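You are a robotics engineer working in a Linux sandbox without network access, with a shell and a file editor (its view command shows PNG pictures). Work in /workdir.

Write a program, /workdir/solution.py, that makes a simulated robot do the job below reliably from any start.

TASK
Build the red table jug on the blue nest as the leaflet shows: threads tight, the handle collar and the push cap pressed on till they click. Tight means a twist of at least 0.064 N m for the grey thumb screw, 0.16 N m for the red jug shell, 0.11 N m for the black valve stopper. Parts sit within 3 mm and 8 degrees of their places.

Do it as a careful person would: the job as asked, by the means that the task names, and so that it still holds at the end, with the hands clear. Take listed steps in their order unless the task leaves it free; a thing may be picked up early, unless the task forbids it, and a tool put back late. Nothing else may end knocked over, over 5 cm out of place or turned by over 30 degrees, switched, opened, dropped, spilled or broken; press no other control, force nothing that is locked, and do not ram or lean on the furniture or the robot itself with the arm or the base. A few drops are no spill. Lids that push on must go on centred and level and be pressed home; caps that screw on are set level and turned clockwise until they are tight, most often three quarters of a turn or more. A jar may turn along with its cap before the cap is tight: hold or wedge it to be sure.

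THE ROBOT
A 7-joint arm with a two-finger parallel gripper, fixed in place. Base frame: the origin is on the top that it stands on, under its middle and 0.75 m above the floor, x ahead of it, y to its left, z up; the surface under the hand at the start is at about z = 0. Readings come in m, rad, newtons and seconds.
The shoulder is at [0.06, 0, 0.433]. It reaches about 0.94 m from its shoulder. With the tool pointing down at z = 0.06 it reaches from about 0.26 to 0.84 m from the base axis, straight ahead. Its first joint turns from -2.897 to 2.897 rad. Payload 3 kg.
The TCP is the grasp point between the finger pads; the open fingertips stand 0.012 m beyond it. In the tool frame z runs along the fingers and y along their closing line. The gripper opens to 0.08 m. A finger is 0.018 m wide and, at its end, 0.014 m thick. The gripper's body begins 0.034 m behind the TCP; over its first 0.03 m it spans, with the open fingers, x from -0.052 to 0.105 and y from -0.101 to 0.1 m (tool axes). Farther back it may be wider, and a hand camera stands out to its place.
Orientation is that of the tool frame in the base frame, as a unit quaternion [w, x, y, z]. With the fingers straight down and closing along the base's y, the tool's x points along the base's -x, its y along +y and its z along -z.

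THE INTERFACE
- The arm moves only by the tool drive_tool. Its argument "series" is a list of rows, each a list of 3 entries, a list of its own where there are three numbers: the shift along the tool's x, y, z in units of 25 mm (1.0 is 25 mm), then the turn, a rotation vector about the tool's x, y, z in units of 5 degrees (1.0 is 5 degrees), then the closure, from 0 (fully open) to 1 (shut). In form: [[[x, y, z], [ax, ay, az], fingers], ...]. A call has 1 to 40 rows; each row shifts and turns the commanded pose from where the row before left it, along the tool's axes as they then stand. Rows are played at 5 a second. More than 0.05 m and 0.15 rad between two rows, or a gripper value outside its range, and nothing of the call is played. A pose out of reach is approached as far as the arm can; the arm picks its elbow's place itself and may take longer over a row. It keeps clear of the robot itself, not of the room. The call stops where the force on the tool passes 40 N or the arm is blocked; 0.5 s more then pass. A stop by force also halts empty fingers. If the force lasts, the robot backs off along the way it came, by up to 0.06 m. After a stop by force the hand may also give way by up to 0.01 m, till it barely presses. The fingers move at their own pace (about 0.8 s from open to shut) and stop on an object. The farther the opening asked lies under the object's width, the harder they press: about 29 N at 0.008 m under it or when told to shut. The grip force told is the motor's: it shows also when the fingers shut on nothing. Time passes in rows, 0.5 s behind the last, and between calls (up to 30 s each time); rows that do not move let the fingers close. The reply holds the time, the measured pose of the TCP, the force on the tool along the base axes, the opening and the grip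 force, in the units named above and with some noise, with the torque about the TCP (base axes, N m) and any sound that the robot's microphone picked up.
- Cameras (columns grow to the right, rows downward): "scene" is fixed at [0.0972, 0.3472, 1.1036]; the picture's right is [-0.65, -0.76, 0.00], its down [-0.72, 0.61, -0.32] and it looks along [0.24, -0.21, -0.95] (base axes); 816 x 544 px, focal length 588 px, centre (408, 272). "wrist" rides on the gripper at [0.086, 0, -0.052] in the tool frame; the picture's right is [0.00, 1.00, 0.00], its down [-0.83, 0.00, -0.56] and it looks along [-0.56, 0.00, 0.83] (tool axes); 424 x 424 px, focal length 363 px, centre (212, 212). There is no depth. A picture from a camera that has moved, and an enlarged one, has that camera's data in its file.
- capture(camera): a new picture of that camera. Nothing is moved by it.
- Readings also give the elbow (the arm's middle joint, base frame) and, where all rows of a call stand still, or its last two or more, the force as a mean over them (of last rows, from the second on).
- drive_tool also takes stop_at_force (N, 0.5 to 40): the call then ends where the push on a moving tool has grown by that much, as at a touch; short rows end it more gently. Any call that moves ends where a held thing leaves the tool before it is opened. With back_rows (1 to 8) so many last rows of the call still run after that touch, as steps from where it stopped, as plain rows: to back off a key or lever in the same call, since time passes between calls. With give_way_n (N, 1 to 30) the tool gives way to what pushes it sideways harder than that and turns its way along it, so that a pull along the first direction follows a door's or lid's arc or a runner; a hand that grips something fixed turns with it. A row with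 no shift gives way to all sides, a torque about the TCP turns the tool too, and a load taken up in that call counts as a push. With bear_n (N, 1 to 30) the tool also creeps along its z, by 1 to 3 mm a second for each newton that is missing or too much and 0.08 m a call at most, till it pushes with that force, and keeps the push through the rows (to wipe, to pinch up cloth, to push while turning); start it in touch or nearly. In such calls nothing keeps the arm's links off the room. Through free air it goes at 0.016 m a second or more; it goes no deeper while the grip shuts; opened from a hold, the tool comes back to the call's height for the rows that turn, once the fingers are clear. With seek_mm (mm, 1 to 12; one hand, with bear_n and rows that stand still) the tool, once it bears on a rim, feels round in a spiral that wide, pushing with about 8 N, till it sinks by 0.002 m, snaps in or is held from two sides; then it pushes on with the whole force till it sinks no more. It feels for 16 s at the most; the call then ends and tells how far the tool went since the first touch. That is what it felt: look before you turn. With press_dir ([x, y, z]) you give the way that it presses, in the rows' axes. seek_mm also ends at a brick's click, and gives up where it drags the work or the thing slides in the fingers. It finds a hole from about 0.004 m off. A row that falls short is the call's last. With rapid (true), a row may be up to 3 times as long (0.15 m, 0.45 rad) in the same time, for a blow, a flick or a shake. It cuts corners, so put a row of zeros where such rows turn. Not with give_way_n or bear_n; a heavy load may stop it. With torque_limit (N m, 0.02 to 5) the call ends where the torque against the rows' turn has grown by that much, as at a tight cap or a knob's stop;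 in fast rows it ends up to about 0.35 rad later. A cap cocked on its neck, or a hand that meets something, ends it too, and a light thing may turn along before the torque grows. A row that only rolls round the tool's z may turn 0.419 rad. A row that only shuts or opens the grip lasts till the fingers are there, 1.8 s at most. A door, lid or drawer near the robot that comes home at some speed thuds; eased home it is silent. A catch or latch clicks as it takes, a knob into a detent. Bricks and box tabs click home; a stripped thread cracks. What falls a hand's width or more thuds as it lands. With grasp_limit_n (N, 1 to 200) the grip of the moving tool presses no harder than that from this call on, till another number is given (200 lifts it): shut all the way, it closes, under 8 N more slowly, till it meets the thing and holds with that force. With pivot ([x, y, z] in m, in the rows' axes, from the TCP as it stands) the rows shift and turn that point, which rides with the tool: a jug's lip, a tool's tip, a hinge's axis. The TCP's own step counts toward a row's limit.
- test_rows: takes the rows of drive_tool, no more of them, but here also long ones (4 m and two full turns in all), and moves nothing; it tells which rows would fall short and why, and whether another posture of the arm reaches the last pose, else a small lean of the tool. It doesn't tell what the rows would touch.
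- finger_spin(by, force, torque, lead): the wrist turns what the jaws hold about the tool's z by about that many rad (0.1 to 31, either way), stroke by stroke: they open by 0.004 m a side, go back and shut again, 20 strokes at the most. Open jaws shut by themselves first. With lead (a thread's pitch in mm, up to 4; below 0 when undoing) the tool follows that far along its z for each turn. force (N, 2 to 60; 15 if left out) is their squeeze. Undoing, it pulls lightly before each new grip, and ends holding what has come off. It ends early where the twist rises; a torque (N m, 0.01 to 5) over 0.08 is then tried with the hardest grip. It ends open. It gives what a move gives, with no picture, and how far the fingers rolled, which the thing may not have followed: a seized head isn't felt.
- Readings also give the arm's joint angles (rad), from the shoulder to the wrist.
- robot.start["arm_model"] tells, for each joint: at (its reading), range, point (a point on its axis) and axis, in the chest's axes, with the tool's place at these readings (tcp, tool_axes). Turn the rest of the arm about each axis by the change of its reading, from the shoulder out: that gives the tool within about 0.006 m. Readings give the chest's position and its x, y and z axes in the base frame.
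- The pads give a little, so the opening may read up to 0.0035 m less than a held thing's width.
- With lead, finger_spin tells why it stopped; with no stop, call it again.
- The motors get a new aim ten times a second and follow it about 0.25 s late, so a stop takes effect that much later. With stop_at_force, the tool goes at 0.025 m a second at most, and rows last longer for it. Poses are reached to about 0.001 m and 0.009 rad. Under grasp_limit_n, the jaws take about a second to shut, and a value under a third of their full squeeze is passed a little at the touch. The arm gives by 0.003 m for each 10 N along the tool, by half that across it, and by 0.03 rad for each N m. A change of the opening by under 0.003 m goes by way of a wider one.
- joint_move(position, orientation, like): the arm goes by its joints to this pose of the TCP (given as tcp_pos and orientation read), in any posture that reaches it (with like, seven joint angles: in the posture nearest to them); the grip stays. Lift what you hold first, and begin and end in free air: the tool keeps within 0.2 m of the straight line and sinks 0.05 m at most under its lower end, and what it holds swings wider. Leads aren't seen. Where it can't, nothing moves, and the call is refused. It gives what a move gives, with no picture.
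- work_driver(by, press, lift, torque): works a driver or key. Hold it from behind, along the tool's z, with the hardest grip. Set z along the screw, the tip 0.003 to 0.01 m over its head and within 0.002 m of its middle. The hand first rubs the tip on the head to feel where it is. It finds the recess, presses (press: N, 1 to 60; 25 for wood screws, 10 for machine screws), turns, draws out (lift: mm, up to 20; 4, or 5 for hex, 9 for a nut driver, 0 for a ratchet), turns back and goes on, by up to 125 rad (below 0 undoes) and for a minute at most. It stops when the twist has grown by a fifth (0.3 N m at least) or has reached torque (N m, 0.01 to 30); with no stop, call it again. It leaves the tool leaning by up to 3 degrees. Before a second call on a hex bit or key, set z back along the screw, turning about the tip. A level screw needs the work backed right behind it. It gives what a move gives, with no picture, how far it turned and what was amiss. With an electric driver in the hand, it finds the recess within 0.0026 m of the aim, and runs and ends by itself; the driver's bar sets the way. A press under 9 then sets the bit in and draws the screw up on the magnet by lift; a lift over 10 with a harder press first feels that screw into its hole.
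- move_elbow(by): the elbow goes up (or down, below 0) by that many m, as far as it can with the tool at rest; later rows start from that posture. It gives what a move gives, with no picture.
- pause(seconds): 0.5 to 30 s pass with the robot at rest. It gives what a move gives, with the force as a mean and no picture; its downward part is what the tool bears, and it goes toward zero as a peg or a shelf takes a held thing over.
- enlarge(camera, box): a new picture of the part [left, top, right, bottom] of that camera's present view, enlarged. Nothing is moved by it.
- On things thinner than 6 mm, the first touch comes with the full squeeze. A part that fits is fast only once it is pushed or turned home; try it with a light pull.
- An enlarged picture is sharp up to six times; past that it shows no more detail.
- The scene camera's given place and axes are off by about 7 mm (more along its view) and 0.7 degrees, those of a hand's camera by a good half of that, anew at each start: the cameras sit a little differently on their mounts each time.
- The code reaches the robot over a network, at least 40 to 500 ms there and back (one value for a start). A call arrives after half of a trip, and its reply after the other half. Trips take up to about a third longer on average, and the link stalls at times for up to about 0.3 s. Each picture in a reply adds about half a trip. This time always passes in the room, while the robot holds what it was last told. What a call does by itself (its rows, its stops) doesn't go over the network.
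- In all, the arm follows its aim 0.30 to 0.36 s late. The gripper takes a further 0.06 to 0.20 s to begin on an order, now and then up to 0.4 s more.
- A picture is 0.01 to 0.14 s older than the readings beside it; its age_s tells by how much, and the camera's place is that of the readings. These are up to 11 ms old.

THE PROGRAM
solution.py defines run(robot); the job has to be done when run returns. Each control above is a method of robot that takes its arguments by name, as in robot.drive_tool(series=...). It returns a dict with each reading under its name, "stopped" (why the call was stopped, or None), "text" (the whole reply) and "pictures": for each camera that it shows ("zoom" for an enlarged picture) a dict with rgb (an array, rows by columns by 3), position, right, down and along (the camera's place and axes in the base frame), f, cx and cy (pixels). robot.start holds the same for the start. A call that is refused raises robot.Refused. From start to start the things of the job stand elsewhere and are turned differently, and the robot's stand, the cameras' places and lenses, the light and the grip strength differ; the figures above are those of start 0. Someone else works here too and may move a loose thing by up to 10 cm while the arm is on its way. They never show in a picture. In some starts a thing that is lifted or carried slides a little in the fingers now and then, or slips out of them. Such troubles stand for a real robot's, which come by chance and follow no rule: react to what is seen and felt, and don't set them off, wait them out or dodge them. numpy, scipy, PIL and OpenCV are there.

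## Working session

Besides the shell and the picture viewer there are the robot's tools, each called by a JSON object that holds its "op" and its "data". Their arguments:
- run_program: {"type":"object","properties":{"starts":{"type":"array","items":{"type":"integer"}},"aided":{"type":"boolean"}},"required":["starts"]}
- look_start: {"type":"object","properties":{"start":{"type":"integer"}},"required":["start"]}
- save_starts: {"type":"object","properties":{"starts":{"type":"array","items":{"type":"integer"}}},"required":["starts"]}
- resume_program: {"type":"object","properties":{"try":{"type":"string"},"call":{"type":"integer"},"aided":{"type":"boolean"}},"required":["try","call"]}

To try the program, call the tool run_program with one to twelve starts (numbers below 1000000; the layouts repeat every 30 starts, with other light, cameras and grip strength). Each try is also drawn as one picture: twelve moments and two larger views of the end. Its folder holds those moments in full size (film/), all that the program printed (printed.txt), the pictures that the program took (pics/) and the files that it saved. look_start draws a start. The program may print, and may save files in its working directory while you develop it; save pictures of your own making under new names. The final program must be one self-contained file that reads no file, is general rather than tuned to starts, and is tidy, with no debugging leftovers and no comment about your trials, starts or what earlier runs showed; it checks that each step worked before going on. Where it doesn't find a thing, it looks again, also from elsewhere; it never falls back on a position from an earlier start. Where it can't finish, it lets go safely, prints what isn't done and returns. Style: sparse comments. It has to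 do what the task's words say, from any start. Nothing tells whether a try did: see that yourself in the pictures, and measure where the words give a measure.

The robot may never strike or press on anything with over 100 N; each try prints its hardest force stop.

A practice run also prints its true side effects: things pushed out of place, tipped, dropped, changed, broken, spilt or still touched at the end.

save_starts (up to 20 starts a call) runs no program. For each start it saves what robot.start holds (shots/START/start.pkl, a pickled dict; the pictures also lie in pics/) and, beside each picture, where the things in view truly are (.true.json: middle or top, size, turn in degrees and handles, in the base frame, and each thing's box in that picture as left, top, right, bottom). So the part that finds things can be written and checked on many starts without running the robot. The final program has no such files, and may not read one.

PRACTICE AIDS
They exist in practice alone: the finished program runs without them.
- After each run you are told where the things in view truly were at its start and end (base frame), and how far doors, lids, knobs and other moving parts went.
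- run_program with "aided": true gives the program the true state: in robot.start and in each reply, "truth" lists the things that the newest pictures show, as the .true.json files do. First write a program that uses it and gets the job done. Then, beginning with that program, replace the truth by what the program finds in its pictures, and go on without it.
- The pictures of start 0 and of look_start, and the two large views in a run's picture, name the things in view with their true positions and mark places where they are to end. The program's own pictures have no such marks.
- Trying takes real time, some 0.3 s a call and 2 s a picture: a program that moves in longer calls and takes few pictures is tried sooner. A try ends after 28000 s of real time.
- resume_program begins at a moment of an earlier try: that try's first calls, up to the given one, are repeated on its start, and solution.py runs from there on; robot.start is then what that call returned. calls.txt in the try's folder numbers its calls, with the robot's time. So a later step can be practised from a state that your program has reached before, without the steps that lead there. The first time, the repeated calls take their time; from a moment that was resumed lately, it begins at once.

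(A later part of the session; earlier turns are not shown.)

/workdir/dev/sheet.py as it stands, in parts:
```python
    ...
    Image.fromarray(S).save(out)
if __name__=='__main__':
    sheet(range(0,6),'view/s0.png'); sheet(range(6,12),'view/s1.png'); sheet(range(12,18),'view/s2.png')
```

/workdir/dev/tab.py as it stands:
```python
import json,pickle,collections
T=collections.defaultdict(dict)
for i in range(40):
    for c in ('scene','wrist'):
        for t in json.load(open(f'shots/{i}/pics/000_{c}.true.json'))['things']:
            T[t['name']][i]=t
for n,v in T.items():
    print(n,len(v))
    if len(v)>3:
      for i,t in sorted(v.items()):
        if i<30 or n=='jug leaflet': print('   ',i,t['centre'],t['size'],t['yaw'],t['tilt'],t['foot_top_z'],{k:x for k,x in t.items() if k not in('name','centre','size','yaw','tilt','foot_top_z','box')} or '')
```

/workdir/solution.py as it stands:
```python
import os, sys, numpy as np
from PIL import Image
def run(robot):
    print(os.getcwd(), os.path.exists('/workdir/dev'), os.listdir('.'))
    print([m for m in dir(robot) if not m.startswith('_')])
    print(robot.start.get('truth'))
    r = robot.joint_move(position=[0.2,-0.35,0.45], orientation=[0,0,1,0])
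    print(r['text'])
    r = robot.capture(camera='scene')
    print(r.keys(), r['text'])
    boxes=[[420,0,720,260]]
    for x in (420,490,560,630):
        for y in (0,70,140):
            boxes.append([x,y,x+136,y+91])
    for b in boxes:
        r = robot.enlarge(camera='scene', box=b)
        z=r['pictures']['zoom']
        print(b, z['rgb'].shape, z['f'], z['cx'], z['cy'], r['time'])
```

{"op": "run_program", "data": {"starts": [9], "aided": true}}

```text
start 9: the program crashed; ended at 2 s after 3 calls; force stops 0; side effects: none; picture: runs/003_start9/film.png
truly, at the start (base frame, m): black jug foot middle [0.495, 0.359, 0.013], turned -136.0 degrees; brown rubber cushion middle [0.653, 0.564, 0.01], turned -173.0 degrees; wide glass liner middle [0.638, 0.138, 0.056], turned -129.0 degrees; white neck gasket middle [0.586, 0.035, 0.006], turned -1.0 degrees; gold trim ring middle [0.406, 0.007, 0.005], turned 136.0 degrees; steel tea strainer middle [0.489, 0.058, 0.023], turned -160.0 degrees; yellow valve pin middle [0.351, -0.038, 0.015], turned -95.0 degrees; grey thumb screw middle [0.641, 0.345, 0.013], turned 48.0 degrees; red jug shell middle [0.811, 0.245, 0.072], turned -122.0 degrees; black handle collar middle [0.353, 0.181, 0.054], turned -115.0 degrees; black valve stopper middle [0.292, -0.183, 0.014], turned 78.0 degrees; red push cap middle [0.559, 0.282, 0.009], turned 94.0 degrees; jug leaflet middle [0.682, -0.08, 0.133], turned -134.0 degrees; red buffer middle [0.18, -0.202, 0.011], turned -135.0 degrees; silver core plate middle [0.173, -0.343, 0.008], turned -135.0 degrees
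truly, at the end (base frame, m): black jug foot middle [0.495, 0.359, 0.013], turned -136.0 degrees; brown rubber cushion middle [0.653, 0.564, 0.01], turned -173.0 degrees; wide glass liner middle [0.638, 0.138, 0.056], turned -129.0 degrees; white neck gasket middle [0.586, 0.035, 0.006], turned -1.0 degrees; gold trim ring middle [0.406, 0.007, 0.005], turned 136.0 degrees; steel tea strainer middle [0.489, 0.058, 0.023], turned -160.0 degrees; yellow valve pin middle [0.351, -0.038, 0.015], turned -95.0 degrees; grey thumb screw middle [0.641, 0.345, 0.013], turned 48.0 degrees; red jug shell middle [0.811, 0.245, 0.072], turned -122.0 degrees; black handle collar middle [0.353, 0.181, 0.054], turned -115.0 degrees; black valve stopper middle [0.292, -0.183, 0.014], turned 78.0 degrees; red push cap middle [0.559, 0.282, 0.009], turned 94.0 degrees; silver core plate middle [0.173, -0.343, 0.008], turned -135.0 degrees
me': 'gold trim ring', 'centre': [0.406, 0.007, 0.005], 'size': [0.06, 0.06, 0.009], 'yaw': 136.0, 'tilt': 0, 'foot_top_z': [0.0, 0.009]}, {'name': 'steel tea strainer', 'centre': [0.489, 0.058, 0.023], 'size': [0.036, 0.036, 0.045], 'yaw': -160.0, 'tilt': 0, 'foot_top_z': [0.0, 0.045]}, {'name': 'yellow valve pin', 'centre': [0.351, -0.038, 0.015], 'size': [0.014, 0.014, 0.03], 'yaw': -95.0, 'tilt': 0, 'foot_top_z': [0.0, 0.03]}, {'name': 'grey thumb screw', 'centre': [0.641, 0.345, 0.013], 'size': [0.032, 0.032, 0.025], 'yaw': 48.0, 'tilt': 0, 'foot_top_z': [0.0, 0.025]}, {'name': 'red jug shell', 'centre': [0.811, 0.245, 0.072], 'size': [0.098, 0.098, 0.143], 'yaw': -122.0, 'tilt': 0, 'foot_top_z': [0.0, 0.143]}, {'name': 'black handle collar', 'centre': [0.353, 0.181, 0.054], 'size': [0.132, 0.059, 0.112], 'yaw': -115.0, 'tilt': 180, 'foot_top_z':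 [-0.002, 0.11]}, {'name': 'black valve stopper', 'centre': [0.292, -0.183, 0.014], 'size': [0.049, 0.049, 0.028], 'yaw': 78.0, 'tilt': 0, 'foot_top_z': [0.0, 0.028]}, {'name': 'red push cap', 'centre': [0.559, 0.282, 0.009], 'size': [0.029, 0.029, 0.018], 'yaw': 94.0, 'tilt': 0, 'foot_top_z': [0.0, 0.018]}, {'name': 'jug leaflet', 'centre': [0.682, -0.08, 0.133], 'size': [0.42, 0.193, 0.265], 'yaw': -134.0, 'tilt': 0, 'foot_top_z': [0.0, 0.265]}, {'name': 'red buffer', 'centre': [0.18, -0.202, 0.011], 'size': [0.02, 0.02, 0.022], 'yaw': -135.0, 'tilt': 0, 'foot_top_z': [0.0, 0.022]}, {'name': 'silver core plate', 'centre': [0.173, -0.343, 0.008], 'size': [0.16, 0.056, 0.016], 'yaw': -135.0, 'tilt': 0, 'foot_top_z': [0.0, 0.016]}]
time: 1.7
tcp_pos: [0.1999, -0.3498, 0.45]
orientation: [0.001, -0.001, 1.0, -0.001]
wrist_force: [0.7, 0.2, 1.1]
torque: [0.0, 0.0, -0.01]
grip_width: 0.0801
grasp_force: 0.1
joint angles: [-0.742, -0.597, -0.401, 2.552, -0.241, 1.155, -0.983]
elbow: [-0.0445, 0.0517, 0.7357]
chest position: [-0.0001, 0.0001, 0.4331]
chest axes: [[1.0, -0.0001, 0.0], [0.0001, 1.0, 0.0], [0.0, 0.0, 1.0]]
dict_keys(['stopped', 'text', 'taken', 'truth', 'pictures']) taken
Traceback (most recent call last):
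  File "solution.py", line 18, in run
    print(b, z['rgb'].shape, z['f'], z['cx'], z['cy'], r['time'])
                                                       ~^^^^^^^^
KeyError: 'time'
```

```bash
cd /workdir; ls -R runs/003_start9; head -c 600 runs/003_start9/printed.txt; echo; cat runs/003_start9/calls.txt; sed -i "s/, r\['time'\])/)/; /robot.start.get/d" solution.py
```

```text
runs/003_start9:
calls.txt
film
film.png
pics
printed.txt
solution.py

runs/003_start9/film:
00_0s.png
01_0s.png
02_0s.png
03_2s.png
04_2s.png
05_2s.png
06_2s.png
07_2s.png
08_2s.png
09_2s.png
10_2s.png
11_2s.png

runs/003_start9/pics:
000_scene.json
000_scene.png
000_wrist.json
000_wrist.png
002_scene.json
002_scene.png
003_zoom.json
003_zoom.png
/workdir/runs/003_start9 True ['.link', 'solution.py', 'printed.txt', 'pics']
['Refused', 'start']
[{'name': 'black jug foot', 'centre': [0.495, 0.359, 0.013], 'size': [0.092, 0.092, 0.026], 'yaw': -136.0, 'tilt': 0, 'foot_top_z': [0.0, 0.026]}, {'name': 'brown rubber cushion', 'centre': [0.653, 0.564, 0.01], 'size': [0.057, 0.057, 0.019], 'yaw': -173.0, 'tilt': 0, 'foot_top_z': [0.0, 0.019]}, {'name': 'wide glass liner', 'centre': [0.638, 0.138, 0.056], 'size': [0.071, 0.071, 0.112], 'yaw': -129.0, 'tilt': 0, 'foot_top_z': [0.0, 0.112]}, {'name': 'white neck gasket', 'centre': [0.586, 0.035, 
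1 1.7 s joint_move
2 1.7 s capture
3 1.8 s enlarge
```

{"op": "run_program", "data": {"starts": [9]}}

```text
start 9: the program ran to its end; ended at 3 s after 15 calls; force stops 0; side effects: none; picture: runs/004_start9/film.png
truly, at the start (base frame, m): black jug foot middle [0.495, 0.359, 0.013], turned -136.0 degrees; brown rubber cushion middle [0.653, 0.564, 0.01], turned -173.0 degrees; wide glass liner middle [0.638, 0.138, 0.056], turned -129.0 degrees; white neck gasket middle [0.586, 0.035, 0.006], turned -1.0 degrees; gold trim ring middle [0.406, 0.007, 0.005], turned 136.0 degrees; steel tea strainer middle [0.489, 0.058, 0.023], turned -160.0 degrees; yellow valve pin middle [0.351, -0.038, 0.015], turned -95.0 degrees; grey thumb screw middle [0.641, 0.345, 0.013], turned 48.0 degrees; red jug shell middle [0.811, 0.245, 0.072], turned -122.0 degrees; black handle collar middle [0.353, 0.181, 0.054], turned -115.0 degrees; black valve stopper middle [0.292, -0.183, 0.014], turned 78.0 degrees; red push cap middle [0.559, 0.282, 0.009], turned 94.0 degrees; jug leaflet middle [0.682, -0.08, 0.133], turned -134.0 degrees; red buffer middle [0.18, -0.202, 0.011], turned -135.0 degrees; silver core plate middle [0.173, -0.343, 0.008], turned -135.0 degrees
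truly, at the end (base frame, m): black jug foot middle [0.495, 0.359, 0.013], turned -136.0 degrees; brown rubber cushion middle [0.653, 0.564, 0.01], turned -173.0 degrees; wide glass liner middle [0.638, 0.138, 0.056], turned -129.0 degrees; white neck gasket middle [0.586, 0.035, 0.006], turned -1.0 degrees; gold trim ring middle [0.406, 0.007, 0.005], turned 136.0 degrees; steel tea strainer middle [0.489, 0.058, 0.023], turned -160.0 degrees; yellow valve pin middle [0.351, -0.038, 0.015], turned -95.0 degrees; grey thumb screw middle [0.641, 0.345, 0.013], turned 48.0 degrees; red jug shell middle [0.811, 0.245, 0.072], turned -122.0 degrees; black handle collar middle [0.353, 0.181, 0.054], turned -115.0 degrees; black valve stopper middle [0.292, -0.183, 0.014], turned 78.0 degrees; red push cap middle [0.559, 0.282, 0.009], turned 94.0 degrees; silver core plate middle [0.173, -0.343, 0.008], turned -135.0 degrees
/workdir/runs/004_start9 True ['.link', 'solution.py', 'printed.txt', 'pics']
['Refused', 'start']
time: 1.7
tcp_pos: [0.1995, -0.3498, 0.4498]
orientation: [0.003, -0.002, 1.0, 0.001]
wrist_force: [-0.1, 0.5, -0.2]
torque: [-0.03, 0.02, -0.03]
grip_width: 0.0801
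grasp_force: 0.1
joint angles: [-0.745, -0.595, -0.401, 2.552, -0.234, 1.155, -0.991]
elbow: [-0.0478, 0.054, 0.7382]
chest position: [-0.0001, 0.0001, 0.4331]
chest axes: [[1.0, -0.0001, 0.0], [0.0001, 1.0, 0.0], [0.0, 0.0, 1.0]]
dict_keys(['stopped', 'text', 'taken', 'pictures']) taken
[420, 0, 720, 260] (544, 816, 3) 1563.6 69.0 569.1
[420, 0, 556, 91] (544, 816, 3) 4467.5 -70.2 1626.0
[420, 70, 556, 161] (544, 816, 3) 4467.5 -70.2 1207.6
[420, 140, 556, 231] (544, 816, 3) 4467.5 -70.2 789.1
[490, 0, 626, 91] (544, 816, 3) 4467.5 -488.7 1626.0
[490, 70, 626, 161] (544, 816, 3) 4467.5 -488.7 1207.6
[490, 140, 626, 231] (544, 816, 3) 4467.5 -488.7 789.1
[560, 0, 696, 91] (544, 816, 3) 4467.5 -907.2 1626.0
[560, 70, 696, 161] (544, 816, 3) 4467.5 -907.2 1207.6
[560, 140, 696, 231] (544, 816, 3) 4467.5 -907.2 789.1
[630, 0, 766, 91] (544, 816, 3) 4467.5 -1325.6 1626.0
[630, 70, 766, 161] (544, 816, 3) 4467.5 -1325.6 1207.6
[630, 140, 766, 231] (544, 816, 3) 4467.5 -1325.6 789.1
```

View /workdir/runs/004_start9/pics/003_zoom.png

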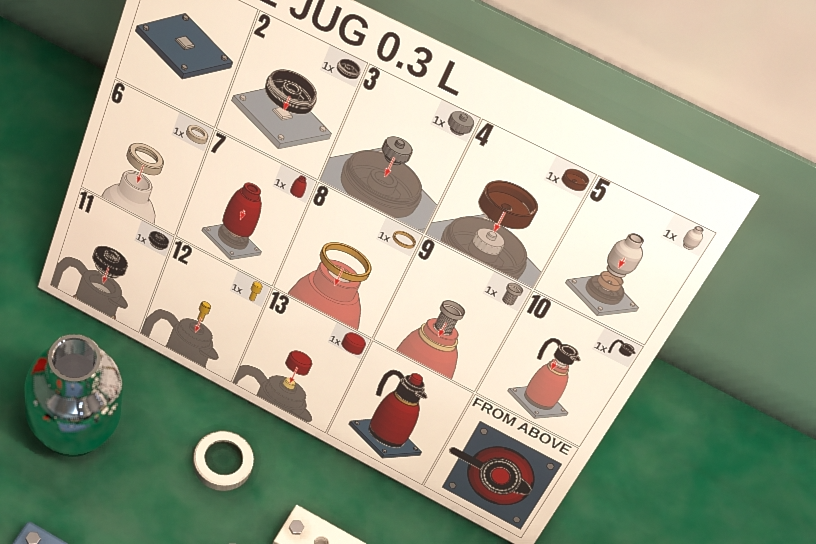

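```bash
cd /workdir; ls runs/004_start9/pics; cat runs/004_start9/pics/002_scene.json;  cat runs/004_start9/pics/004_zoom.json
```

```text
000_scene.json
000_scene.png
000_wrist.json
000_wrist.png
002_scene.json
002_scene.png
003_zoom.json
003_zoom.png
004_zoom.json
004_zoom.png
005_zoom.json
005_zoom.png
006_zoom.json
006_zoom.png
007_zoom.json
007_zoom.png
008_zoom.json
008_zoom.png
009_zoom.json
009_zoom.png
010_zoom.json
010_zoom.png
011_zoom.json
011_zoom.png
012_zoom.json
012_zoom.png
013_zoom.json
013_zoom.png
014_zoom.json
014_zoom.png
015_zoom.json
015_zoom.png
{"position": [0.1377, 0.2619, 1.0768], "right": [-0.233, -0.9725, 0.0], "down": [-0.9127, 0.2187, -0.3452], "along": [0.3357, -0.0804, -0.9385], "f": 747.3, "cx": 408.0, "cy": 272.0, "age_s": 0.026}{"position": [0.1377, 0.2619, 1.0768], "right": [-0.233, -0.9725, 0.0], "down": [-0.9127, 0.2187, -0.3452], "along": [0.3357, -0.0804, -0.9385], "f": 4467.5, "cx": -70.2, "cy": 1626.0, "age_s": 0.046}
```

```bash
cd /workdir; cat > dev/leaf.py <<'E'
import json,cv2,numpy as np
d='runs/004_start9/pics/'
def K(n):
    j=json.load(open(d+n+'.json')); return np.array([[j['f'],0,j['cx']],[0,j['f'],j['cy']],[0,0,1]])
# corners of grid in 003 zoom: top-right of panel5, bottom-right, bottom-left, and (6 top-left)
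src=np.float32([[716,232],[524,538],[49,283],[116,78]])
W=500
dst=np.float32([[5*W,0],[5*W,3*W],[0,3*W],[0,W]])
H=cv2.getPerspectiveTransform(src,dst)
out=np.zeros((3*W,5*W,3),np.uint8)
K0=K('003_zoom')
for i in range(3,16):
    n=f'{i:03d}_zoom'
    im=cv2.imread(d+n+'.png'); Hi=H@K0@np.linalg.inv(K(n))
    w=cv2.warpPerspective(im,Hi,(5*W,3*W),flags=cv2.INTER_CUBIC); m=cv2.warpPerspective(np.ones(im.shape[:2],np.uint8),Hi,(5*W,3*W),flags=0)
    m=cv2.erode(m,np.ones((5,5)))>0
    out[m]=w[m]
cv2.imwrite('view/leaf.png',out)
cv2.imwrite('view/leafA.png',out[:,:1500]);cv2.imwrite('view/leafB.png',out[:,1000:])
E
python3 dev/leaf.py
```

```text
(no output)
```

View /workdir/view/leaf.png

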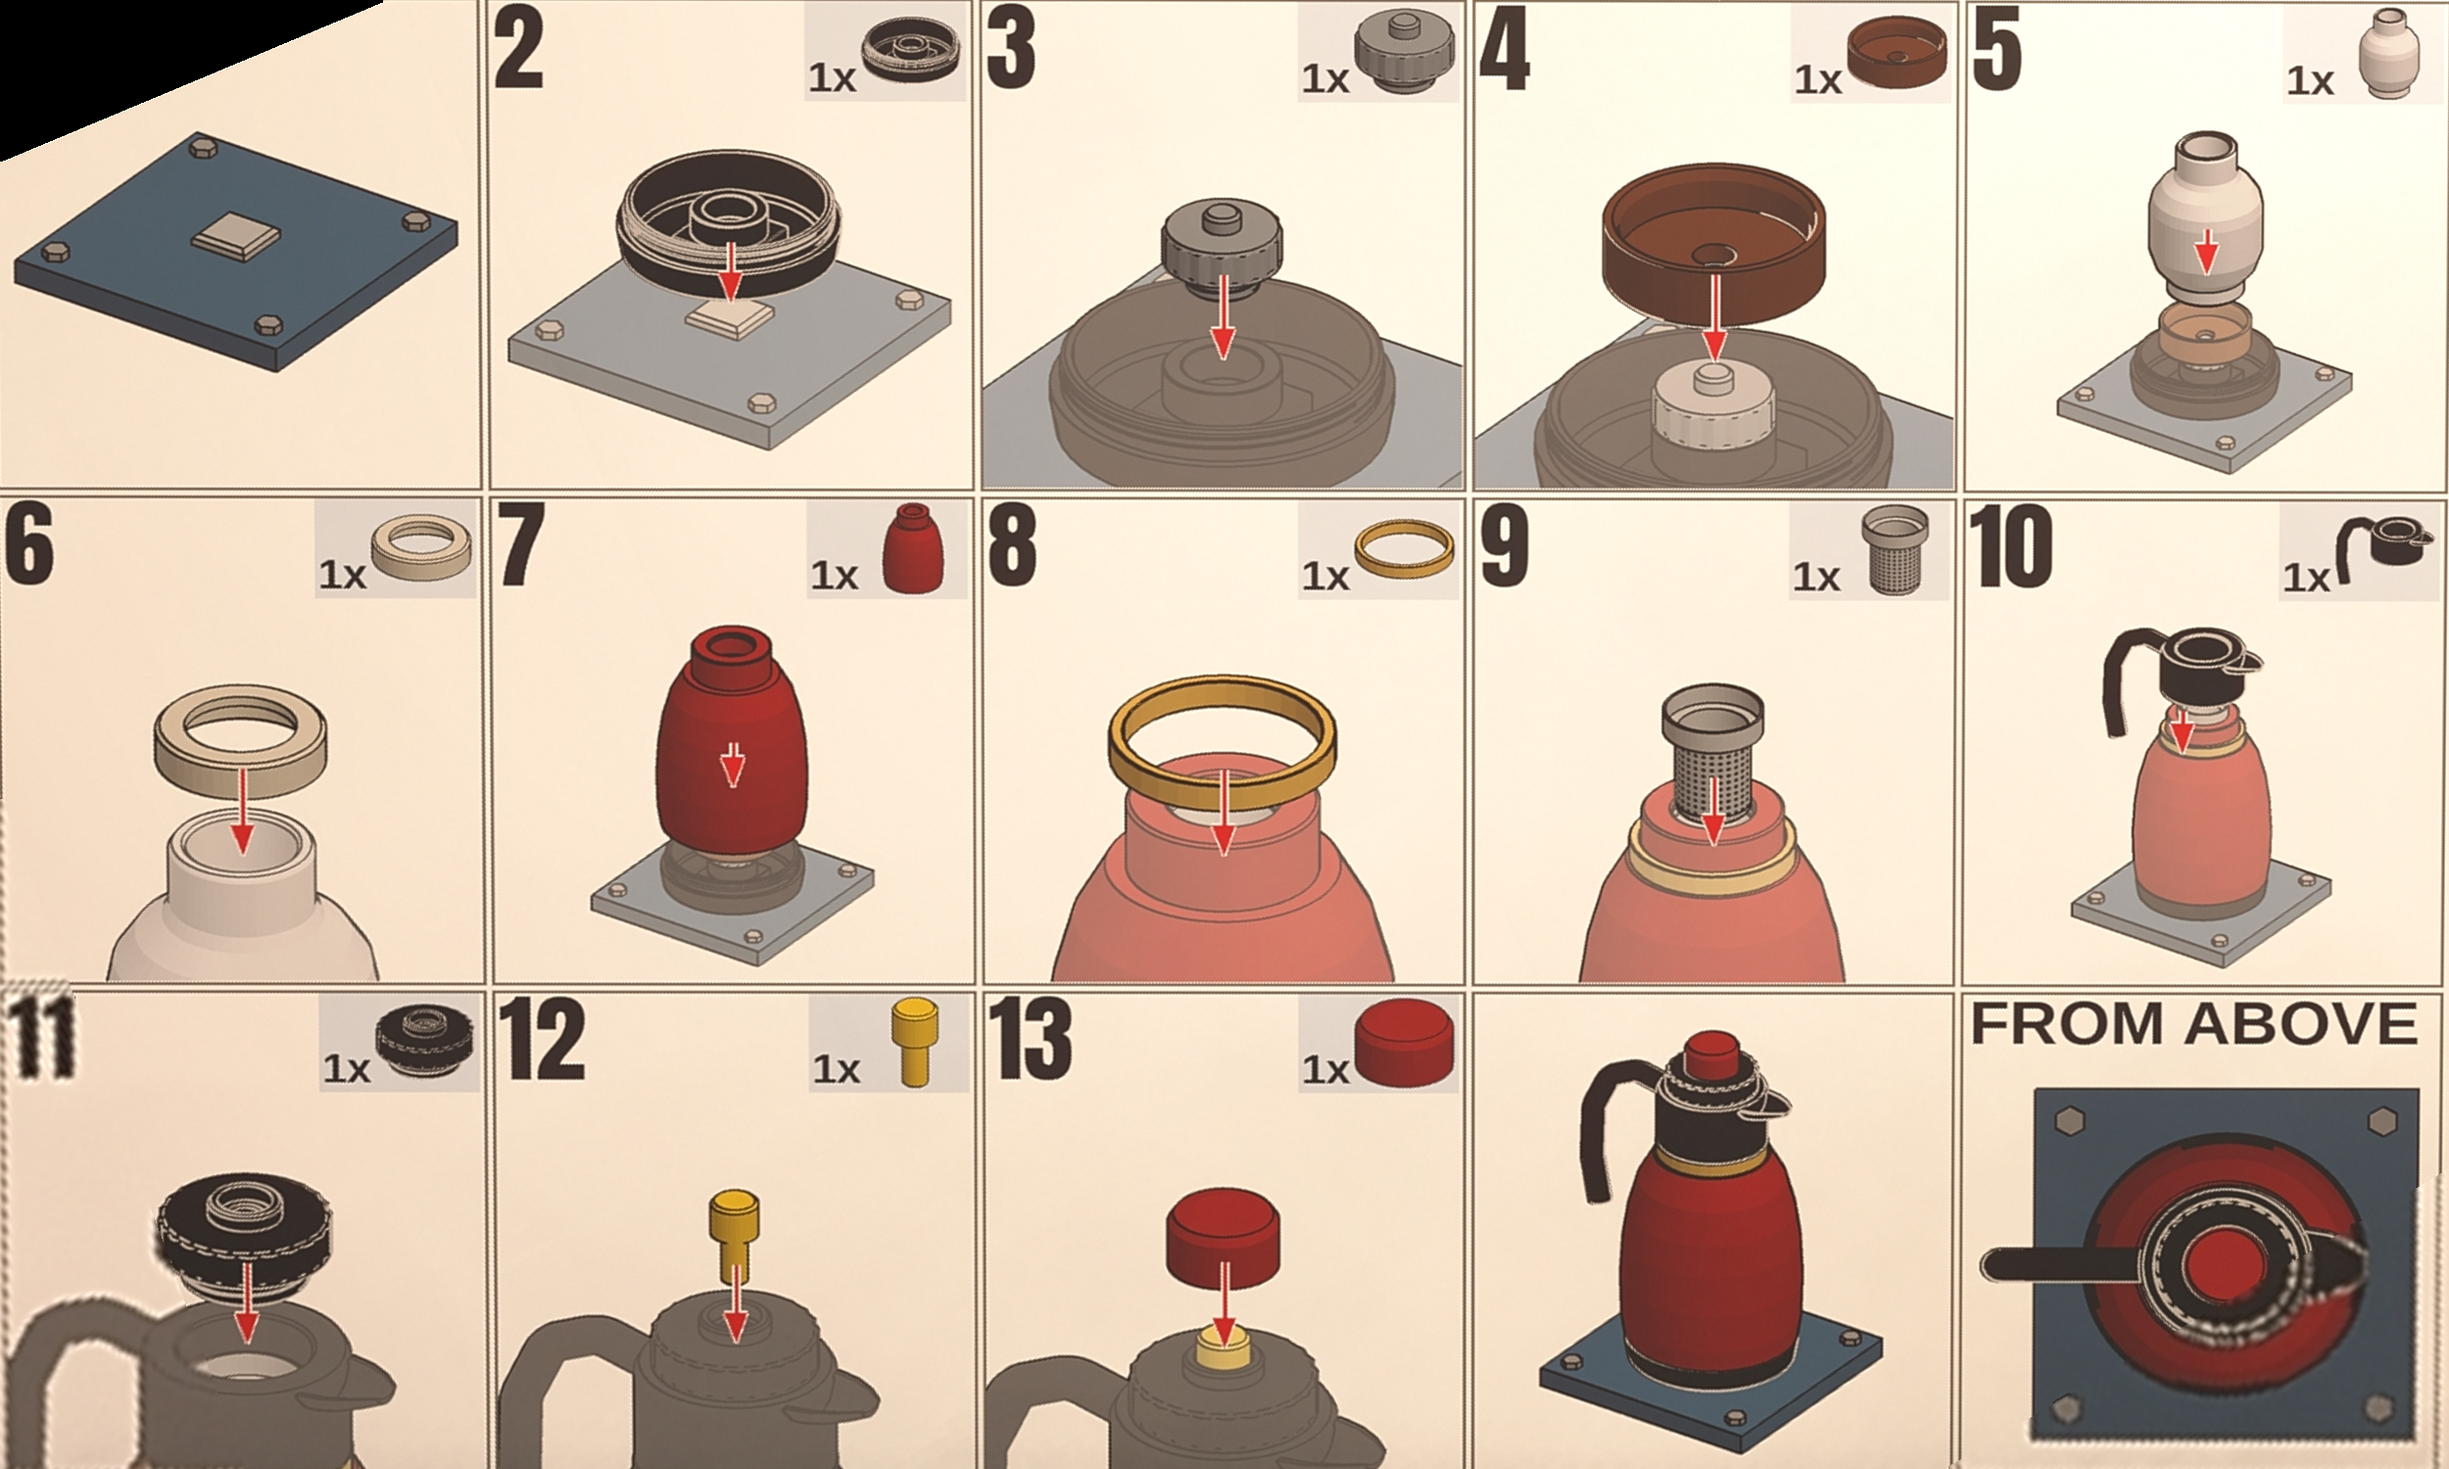

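```bash
cd /workdir
cat > dev/lib0.py <<'E'
import numpy as np, pickle, time
from scipy.spatial.transform import Rotation as Rot
def q2R(q): return Rot.from_quat([q[1],q[2],q[3],q[0]]).as_matrix()
def R2q(R):
    x,y,z,w=Rot.from_matrix(R).as_quat(); return [float(w),float(x),float(y),float(z)]
def rv(v): return Rot.from_rotvec(v).as_matrix()
def Rz(a): return rv([0,0,a])
DOWN=np.diag([-1.,1,-1])
def down(yaw,tilt=0): return Rz(yaw)@DOWN@rv([0,tilt,0])
CAM_P=np.array([0.086,0,-0.052]); CAM_Z=np.array([-0.5617,0,0.8273])
class Arm:
    def __init__(s,robot):
        s.robot=robot; s.take(robot.start); s.f=0.0; s.log=[]
    def take(s,r):
        s.r=r; s.p=np.array(r['tcp_pos']); s.R=q2R(r['orientation']); return r
    def rows(s,p,R,step=0.04,ast=0.13,f=None,p0=None,R0=None):
        p0=s.p if p0 is None else p0; R0=s.R if R0 is None else R0
        w=Rot.from_matrix(R0.T@R).as_rotvec(); n=max(1,int(np.ceil(max(np.linalg.norm(p-p0)/step,np.linalg.norm(w)/ast))))
        out=[]
        for i in range(n):
            Ri=R0@rv(w*i/n)
            out.append([(Ri.T@(p-p0)/n/0.025).tolist(),(np.degrees(w)/n/5).tolist(),s.f if f is None else f])
        return out
    def go(s,p,R=None,step=0.04,ast=0.13,**k):
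        R=s.R if R is None else R
        rows=s.rows(np.array(p,float),R,step,ast)
        while rows:
            r=s.take(s.robot.drive_tool(series=rows[:40],**k)); rows=rows[40:]
            if r['stopped']: print('STOP',r['stopped']); break
        return r
    def view(s,P,yaw,tilt,d):
        R=down(yaw,tilt); return np.array(P)-R@(CAM_P+d*CAM_Z),R
    def snap(s,tag,box=None,cam='wrist'):
        r=s.robot.capture(camera=cam) if box is None else s.robot.enlarge(camera=cam,box=box)
        pic=r['pictures'][cam if box is None else 'zoom']; pic['tag']=tag; pic['tcp']=s.p.copy(); pic['R']=s.R.copy(); pic['truth']=r.get('truth')
        s.log.append(pic); return pic
    def save(s): pickle.dump(s.log,open('log.pkl','wb'))
def proj(pic,P):
    d=np.asarray(P)-pic['position']; z=d@pic['along']
    return np.stack([pic['cx']+pic['f']*(d@pic['right'])/z,pic['cy']+pic['f']*(d@pic['down'])/z],-1)
def back(pic,uv,z):
    uv=np.asarray(uv,float); d=pic['along']+((uv[...,0:1]-pic['cx'])*pic['right']+(uv[...,1:2]-pic['cy'])*pic['down'])/pic['f']
    return pic['position']+d*((z-pic['position'][2])/d[...,2:3])
E
cat > solution.py <<'E'
import sys; sys.path.insert(0,'/workdir/dev')
from lib0 import *
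def run(robot):
    a=Arm(robot)
    N=back(robot.start['pictures']['scene'],[399,241],0.014); print(N)
    t0=time.time()
    for yaw,tilt,d in [(0,0,0.3),(0,0.6,0.3),(1.2,0,0.25),(2.2,0,0.3),(0.5,0.3,0.25),(-1.2,0,0.25),(-2.2,0,0.3),(-0.5,0,0.4)]:
        p,R=a.view(N,yaw,tilt,d)
        r=a.go(p,R)
        print(yaw,tilt,np.round((a.p-p)*1000,1),np.round(Rot.from_matrix(a.R@R.T).as_rotvec(),4),r['time'],list(r['pictures']),r['joint angles'],round(time.time()-t0,1))
        pic=a.snap('nest')
        print(' cam',np.round(a.R.T@(pic['position']-a.p),4),np.round(a.R.T@pic['along'],4),round(time.time()-t0,1))
        r=a.take(robot.pause(seconds=0.5))
        print(' pause',np.round((a.p-p)*1000,1),np.round(Rot.from_matrix(a.R@R.T).as_rotvec(),4))
        pic=a.snap('nest')
    for i in range(5):
        r=a.take(robot.drive_tool(series=[[[0,0,0],[0,0,0],0]]))
        print(' zero',np.round((a.p-p)*1000,1),np.round(Rot.from_matrix(a.R@R.T).as_rotvec(),4))
    print(r['text']); print(r.keys())
    print(robot.test_rows(series=[[[-20,0,0],[0,0,0],0]]))
    a.save()
E
```

```text
(no output)
```

{"op": "run_program", "data": {"starts": [0]}}

```text
start 0: the program ran to its end; ended at 41 s after 38 calls; force stops 0; side effects: none; picture: runs/005_start0/film.png
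truly, at the start (base frame, m): black jug foot middle [0.35, 0.304, 0.013], turned -129.0 degrees; brown rubber cushion middle [0.73, 0.269, 0.01], turned 9.0 degrees; wide glass liner middle [0.629, 0.079, 0.056], turned 28.0 degrees; white neck gasket middle [0.543, -0.019, 0.006], turned -49.0 degrees; gold trim ring middle [0.274, -0.005, 0.005], turned -158.0 degrees; steel tea strainer middle [0.41, -0.316, 0.023], turned -58.0 degrees; yellow valve pin middle [0.466, 0.007, 0.015], turned 8.0 degrees; grey thumb screw middle [0.581, 0.301, 0.013], turned 46.0 degrees; red jug shell middle [0.834, 0.141, 0.072], turned 133.0 degrees; black handle collar middle [0.362, -0.246, 0.063], turned 45.0 degrees; black valve stopper middle [0.258, -0.122, 0.014], turned -137.0 degrees; red push cap middle [0.331, -0.147, 0.009], turned 20.0 degrees; jug leaflet middle [0.667, -0.138, 0.133], turned -135.0 degrees
truly, at the end (base frame, m): black jug foot middle [0.35, 0.304, 0.013], turned -129.0 degrees; brown rubber cushion middle [0.73, 0.269, 0.01], turned 9.0 degrees; wide glass liner middle [0.629, 0.079, 0.056], turned 28.0 degrees; white neck gasket middle [0.543, -0.019, 0.006], turned -49.0 degrees; gold trim ring middle [0.274, -0.005, 0.005], turned -158.0 degrees; steel tea strainer middle [0.41, -0.316, 0.023], turned -58.0 degrees; yellow valve pin middle [0.466, 0.007, 0.015], turned 8.0 degrees; grey thumb screw middle [0.581, 0.301, 0.013], turned 46.0 degrees; red jug shell middle [0.834, 0.141, 0.072], turned 133.0 degrees; black handle collar middle [0.362, -0.246, 0.063], turned 45.0 degrees; black valve stopper middle [0.258, -0.122, 0.014], turned -137.0 degrees; red push cap middle [0.331, -0.147, 0.009], turned 20.0 degrees
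81e-01] 5.4
 pause [-0.7 -1.  -0.5] [-0.0013  0.0011  0.0025]
1.2 0 [ 0.2  0.6 -0. ] [-0.0033 -0.0023 -0.0018] 10.1 [] [-0.229, 0.119, 0.272, 2.84, -0.192, 0.187, -0.969] 7.5
 cam [ 0.0858 -0.0005 -0.0523] [-5.619e-01  1.000e-04  8.271e-01] 8.4
 pause [0.5 0.6 0.3] [-0.0033 -0.0023 -0.0018]
2.2 0 [-0.7 -1.6 -0.6] [ 0.0054  0.0062 -0.0054] 14.2 [] [-0.421, 0.108, 0.433, 2.646, -0.106, 0.403, -2.089] 11.5
 cam [ 0.0869 -0.001  -0.0528] [-0.5611  0.0016  0.8277] 12.7
 pause [-0.7 -1.4 -0.6] [ 0.0045  0.0044 -0.0027]
0.5 0.3 [ 0.2  0.7 -0.4] [ 0.0006 -0.0035 -0.001 ] 19.6 [] [-0.077, 0.19, 0.291, 2.587, -0.22, 0.67, -0.087] 16.4
 cam [ 0.0858 -0.0005 -0.0526] [-0.5626  0.0022  0.8268] 17.6
 pause [ 0.3  0.7 -0.3] [ 0.0017 -0.0053  0.0029]
-1.2 0 [-0.7 -0.4 -0.3] [-0.0005  0.0028 -0.001 ] 24.8 [] [0.236, 0.152, 0.105, 2.773, -0.068, 0.222, 1.607] 20.8
 cam [ 0.0863  0.0008 -0.0528] [-5.612e-01  6.000e-04  8.276e-01] 22.1
 pause [-0.7 -0.4 -0.3] [ 0.0006  0.0044 -0.001 ]
-2.2 0 [0.3 1.1 0.2] [ 0.0009 -0.0018 -0.0036] 28.9 [] [1.506, 0.361, -1.073, 2.527, 0.661, 0.531, 2.073] 25.1
 cam [ 0.0872  0.0006 -0.0523] [-5.629e-01  6.000e-04  8.265e-01] 26.1
 pause [ 0.3  0.7 -0.1] [ 0.0009 -0.0018 -0.0036]
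-0.5 0 [ 4.3  0.1 -1.9] [-0.0029 -0.0034 -0.0429] 34.0 [] [2.866, 0.826, -2.155, 2.951, 0.857, 0.939, 0.466] 30.3
 cam [ 0.0859  0.0008 -0.0528] [-0.5602 -0.0026  0.8284] 31.3
 pause [ 4.4  0.1 -2. ] [-0.0044 -0.0009 -0.0448]
 zero [ 4.4  0.1 -2. ] [-0.0044 -0.0009 -0.0448]
 zero [ 4.4  0.1 -2. ] [-0.0044 -0.0009 -0.0448]
 zero [ 4.4  0.1 -2. ] [-0.0044 -0.0009 -0.0448]
 zero [ 4.4  0.1 -2. ] [-0.0044 -0.0009 -0.0448]
 zero [ 4.4  0.1 -2. ] [-0.0044 -0.0009 -0.0448]
time: 40.5
tcp_pos: [0.319, 0.1491, 0.2909]
orientation: [0.001, 0.269, 0.963, -0.002]
wrist_force: [-0.5, 0.0, -0.6]
mean force: [0.05, 0.12, 0.09]
torque: [0.03, -0.04, 0.01]
grip_width: 0.0799
grasp_force: 0.0
joint angles: [2.864, 0.824, -2.154, 2.95, 0.857, 0.939, 0.468]
elbow: [-0.1166, 0.1212, 0.6826]
joints allow a turn about the tool's z of: [0.0, -4.014]
chest position: [-0.0001, -0.0001, 0.4329]
chest axes: [[1.0, 0.0, 0.0], [0.0, 1.0, 0.0], [0.0, 0.0, 1.0]]
dict_keys(['stopped', 'text', 'time', 'tcp_pos', 'orientation', 'wrist_force', 'mean force', 'torque', 'grip_width', 'grasp_force', 'joint angles', 'elbow', "joints allow a turn about the tool's z of", 'chest position', 'chest axes', 'pictures'])
{'stopped': None, 'text': 'every row is in reach', 'every row is in reach': '', 'pictures': {}}
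```

```bash
cd /workdir; head -12 runs/005_start0/printed.txt; cat > dev/mont.py <<'E'
import sys,pickle,numpy as np,cv2
def mont(ims,out,cols=4,labels=None,size=None):
    if size: ims=[cv2.resize(im,(size,int(size*im.shape[0]/im.shape[1])),interpolation=cv2.INTER_AREA if size<im.shape[1] else cv2.INTER_CUBIC) for im in ims]
    h=max(i.shape[0] for i in ims); w=max(i.shape[1] for i in ims); rows=(len(ims)+cols-1)//cols
    S=np.zeros((rows*h,cols*w,3),np.uint8)
    for k,im in enumerate(ims):
        im=np.ascontiguousarray(im).copy()
        if labels: cv2.putText(im,str(labels[k]),(3,14),0,0.45,(255,255,0),1)
        S[k//cols*h:k//cols*h+im.shape[0],k%cols*w:k%cols*w+im.shape[1]]=im
    cv2.imwrite(out,S[...,::-1])
if __name__=='__main__':
    L=pickle.load(open(sys.argv[1]+'/log.pkl','rb')); sl=eval('np.s_['+sys.argv[2]+']'); idx=np.arange(len(L))[sl]
    mont([L[i]['rgb'] for i in idx],'view/m.png',int(sys.argv[3]) if len(sys.argv)>3 else 4,[f"{i} {L[i].get('tag','')}" for i in idx],int(sys.argv[4]) if len(sys.argv)>4 else None)
E
python3 dev/mont.py runs/005_start0 0::2
```

```text
[0.43627899 0.08250626 0.014     ]
0 0 [0.2 1.3 0.1] [-0.002  0.    -0.002] 2.1 [] [0.021, -0.188, 0.318, 3.016, 0.185, 0.311, 0.159] 1.0
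 cam [ 0.0856  0.0002 -0.0523] [-0.562   0.0021  0.8271] 2.0
 pause [0.2 1.2 0.1] [0. 0. 0.]
0 0.6 [-0.4 -1.2 -0.5] [-0.0013  0.003   0.0025] 5.5 [] [-0.068, 0.333, 0.227, 2.196, 0.021, 1.218, 0.154] 4.3
 cam [ 0.086   0.0001 -0.0528] [-5.606e-01  4.000e-04  8.281e-01] 5.4
 pause [-0.7 -1.  -0.5] [-0.0013  0.0011  0.0025]
1.2 0 [ 0.2  0.6 -0. ] [-0.0033 -0.0023 -0.0018] 10.1 [] [-0.229, 0.119, 0.272, 2.84, -0.192, 0.187, -0.969] 7.5
 cam [ 0.0858 -0.0005 -0.0523] [-5.619e-01  1.000e-04  8.271e-01] 8.4
 pause [0.5 0.6 0.3] [-0.0033 -0.0023 -0.0018]
2.2 0 [-0.7 -1.6 -0.6] [ 0.0054  0.0062 -0.0054] 14.2 [] [-0.421, 0.108, 0.433, 2.646, -0.106, 0.403, -2.089] 11.5
 cam [ 0.0869 -0.001  -0.0528] [-0.5611  0.0016  0.8277] 12.7
```

View /workdir/view/m.png

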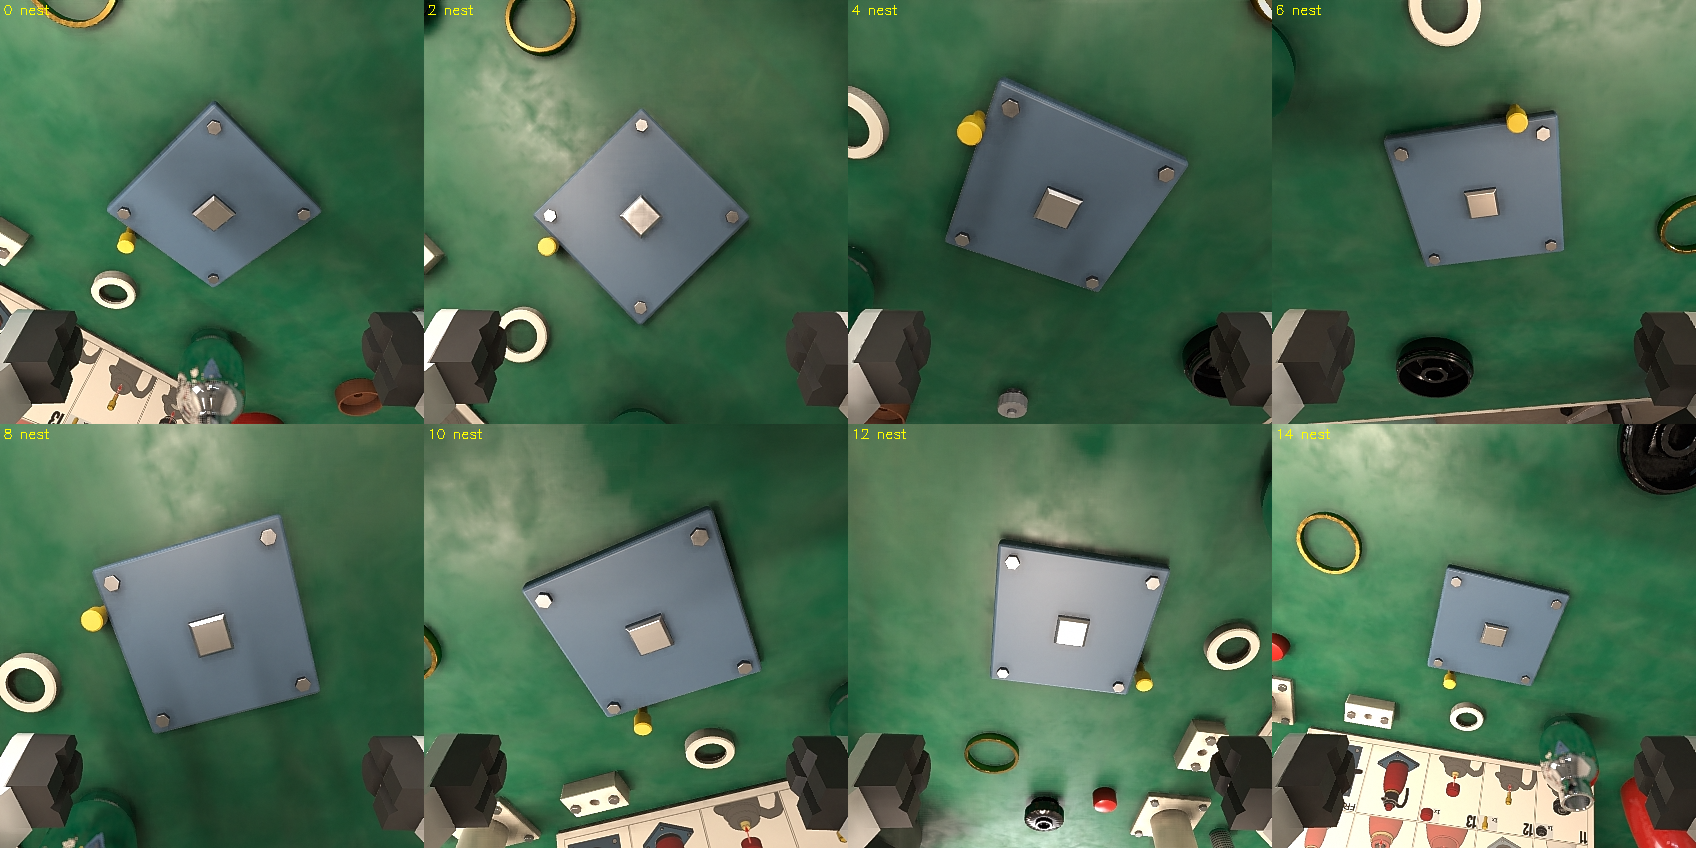

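```bash
cd /workdir; cat > solution.py <<'E'
import sys; sys.path.insert(0,'/workdir/dev')
from lib0 import *
def run(robot):
    a=Arm(robot)
    T={t['name']:t for t in robot.start['truth']}
    N=np.array([0.4363,0.0825,0.014])
    for n,yaw in [('black handle collar',-0.6),('steel tea strainer',-0.2),('red push cap',-2.0),('black valve stopper',-2.0),('yellow valve pin',-0.5),('white neck gasket',-0.6),('gold trim ring',1.5),('black jug foot',0.7),('grey thumb screw',0.5),('brown rubber cushion',0.5),('wide glass liner',0.6),('red jug shell',0.4)]:
        if n not in T: continue
        t=T[n]; P=np.array(t['centre']); s=max(t['size'])
        for tilt,d in [(-0.25,0.25),(0.5,0.25)]:
            if tilt>0 and n in('red jug shell',): tilt=0.1
            d+=s*0.8
            if tilt>0 and n in ('wide glass liner','white neck gasket','brown rubber cushion','black handle collar','steel tea strainer'): d+=0.06
            p,R=a.view(P,yaw,tilt,d)
            r=a.go(p,R)
            h=max(36,363*s*0.75/d)
            print(n,tilt,np.round(a.p-p,3),r['joint angles'])
            a.snap(n,[212-h,212-h,212+h,212+h])
        a.go(a.p+[0,0,0.05],down(np.arctan2(a.p[1],a.p[0])))
    a.go([0.45,0.1,0.3],DOWN)
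    for d in (0.0003,0.0003,0.0003,-0.0003,-0.0003,0.001,0.001,-0.001,-0.001,0.003,-0.003,0.01,-0.01):
        p=a.p.copy()
        a.take(robot.drive_tool(series=[[[d/0.025,0,0],[0,0,0],0]]))
        print(d*1000,np.round((a.p-p)*1000,1),np.round(a.p*1000,1),a.r['orientation'],a.r['time'])
    a.save()
E
```

```text
(no output)
```

{"op": "run_program", "data": {"starts": [0], "aided": true}}

```text
start 0: the program ran to its end; ended at 94 s after 74 calls; force stops 0; side effects: none; picture: runs/006_start0/film.png
truly, at the start (base frame, m): black jug foot middle [0.35, 0.304, 0.013], turned -129.0 degrees; brown rubber cushion middle [0.73, 0.269, 0.01], turned 9.0 degrees; wide glass liner middle [0.629, 0.079, 0.056], turned 28.0 degrees; white neck gasket middle [0.543, -0.019, 0.006], turned -49.0 degrees; gold trim ring middle [0.274, -0.005, 0.005], turned -158.0 degrees; steel tea strainer middle [0.41, -0.316, 0.023], turned -58.0 degrees; yellow valve pin middle [0.466, 0.007, 0.015], turned 8.0 degrees; grey thumb screw middle [0.581, 0.301, 0.013], turned 46.0 degrees; red jug shell middle [0.834, 0.141, 0.072], turned 133.0 degrees; black handle collar middle [0.362, -0.246, 0.063], turned 45.0 degrees; black valve stopper middle [0.258, -0.122, 0.014], turned -137.0 degrees; red push cap middle [0.331, -0.147, 0.009], turned 20.0 degrees; jug leaflet middle [0.667, -0.138, 0.133], turned -135.0 degrees
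truly, at the end (base frame, m): black jug foot middle [0.35, 0.304, 0.013], turned -129.0 degrees; brown rubber cushion middle [0.73, 0.269, 0.01], turned 9.0 degrees; wide glass liner middle [0.629, 0.079, 0.056], turned 28.0 degrees; white neck gasket middle [0.543, -0.019, 0.006], turned -49.0 degrees; gold trim ring middle [0.274, -0.005, 0.005], turned -158.0 degrees; steel tea strainer middle [0.41, -0.316, 0.023], turned -58.0 degrees; yellow valve pin middle [0.466, 0.007, 0.015], turned 8.0 degrees; grey thumb screw middle [0.581, 0.301, 0.013], turned 46.0 degrees; red jug shell middle [0.834, 0.141, 0.072], turned 133.0 degrees; black handle collar middle [0.362, -0.246, 0.063], turned 45.0 degrees; black valve stopper middle [0.258, -0.122, 0.014], turned -137.0 degrees; red push cap middle [0.331, -0.147, 0.009], turned 20.0 degrees; jug leaflet middle [0.667, -0.138, 0.133], turned -135.0 degrees
.033, 1.573, 1.134, 1.075]
yellow valve pin -0.25 [-0.002 -0.     0.   ] [-0.871, -1.379, 1.895, 2.909, 1.881, 1.063, -0.162]
yellow valve pin 0.5 [ 0.  0. -0.] [-1.911, -1.264, 1.712, 2.201, 1.199, 1.737, -0.41]
white neck gasket -0.25 [ 0.001 -0.002 -0.002] [-1.201, -1.414, 1.861, 2.684, 1.805, 1.052, -0.157]
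white neck gasket 0.5 [-0.001 -0.     0.001] [-2.105, -1.176, 1.672, 1.946, 1.1, 1.822, -0.253]
gold trim ring -0.25 [ 0.001 -0.001  0.001] [-1.868, -0.953, 1.618, 2.971, 1.496, 1.206, -3.161]
gold trim ring 0.5 [-0.007 -0.132 -0.037] [-1.655, -1.031, 1.614, 3.03, 1.569, 1.19, -3.033]
black jug foot -0.25 [ 0.031 -0.325 -0.019] [-1.644, -1.044, 1.613, 3.032, 1.576, 1.194, -2.969]
black jug foot 0.5 [-0.094 -0.428 -0.068] [-1.634, -1.042, 1.606, 3.032, 1.564, 1.199, -2.944]
grey thumb screw -0.25 [ 0.001  0.    -0.   ] [-1.211, -1.077, 1.916, 2.398, 1.691, 0.836, -0.988]
grey thumb screw 0.5 [-0.     0.     0.001] [-1.913, -1.248, 1.99, 1.319, 0.922, 1.719, -0.442]
brown rubber cushion -0.25 [-0.    -0.001 -0.001] [-1.642, -1.107, 1.97, 2.073, 1.557, 0.873, -1.045]
brown rubber cushion 0.5 [-0.018 -0.009 -0.013] [-2.492, -1.372, 2.046, 0.475, 0.946, 1.922, -0.288]
wide glass liner -0.25 [ 0.002 -0.001 -0.002] [-1.545, -0.833, 1.581, 2.592, 1.443, 0.944, -1.637]
wide glass liner 0.5 [-0.002  0.002  0.002] [-2.0, -1.052, 1.733, 1.517, 0.646, 1.768, -0.909]
red jug shell -0.25 [-0.002  0.001 -0.001] [-1.82, -1.007, 1.759, 2.042, 1.356, 1.051, -1.08]
red jug shell 0.1 [-0.    -0.001  0.001] [-2.187, -1.112, 1.819, 1.365, 1.0, 1.517, -0.714]
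0.3 [-0.2  1.1  0.8] [451.7 100.1 297.4] [0.004, 0.0, 1.0, 0.001] 82.0
0.3 [-2.2 -0.4  0.1] [449.5  99.7 297.5] [0.004, 0.0, 1.0, 0.002] 83.0
0.3 [ 0.1 -0.1  0. ] [449.6  99.6 297.5] [0.004, 0.0, 1.0, 0.001] 83.9
-0.3 [ 1.2 -0.7  0.8] [450.8  98.9 298.3] [0.004, 0.0, 1.0, 0.001] 84.9
-0.3 [ 0.6  0.8 -0.8] [451.4  99.7 297.5] [0.004, 0.0, 1.0, 0.001] 86.0
1.0 [-0.9 -0.7 -0.2] [450.5  99.  297.3] [0.004, 0.0, 1.0, 0.001] 87.0
1.0 [-1.3  0.1 -0.1] [449.2  99.1 297.2] [0.004, -0.001, 1.0, 0.001] 88.0
-1.0 [0.8 0.5 0. ] [450.   99.6 297.2] [0.004, 0.0, 1.0, 0.001] 89.0
-1.0 [1.5 0.  0.3] [451.5  99.6 297.5] [0.004, 0.0, 1.0, 0.001] 89.9
3.0 [-2.9  0.  -0.3] [448.6  99.6 297.2] [0.004, -0.001, 1.0, 0.001] 90.9
-3.0 [2.9 0.2 0. ] [451.5  99.8 297.2] [0.004, 0.0, 1.0, 0.001] 91.8
10.0 [-10.4  -0.3  -0.2] [441.1  99.5 297. ] [0.005, 0.0, 1.0, 0.001] 92.8
-10.0 [10.4  0.2  0.3] [451.5  99.7 297.3] [0.004, 0.0, 1.0, 0.001] 93.8
```

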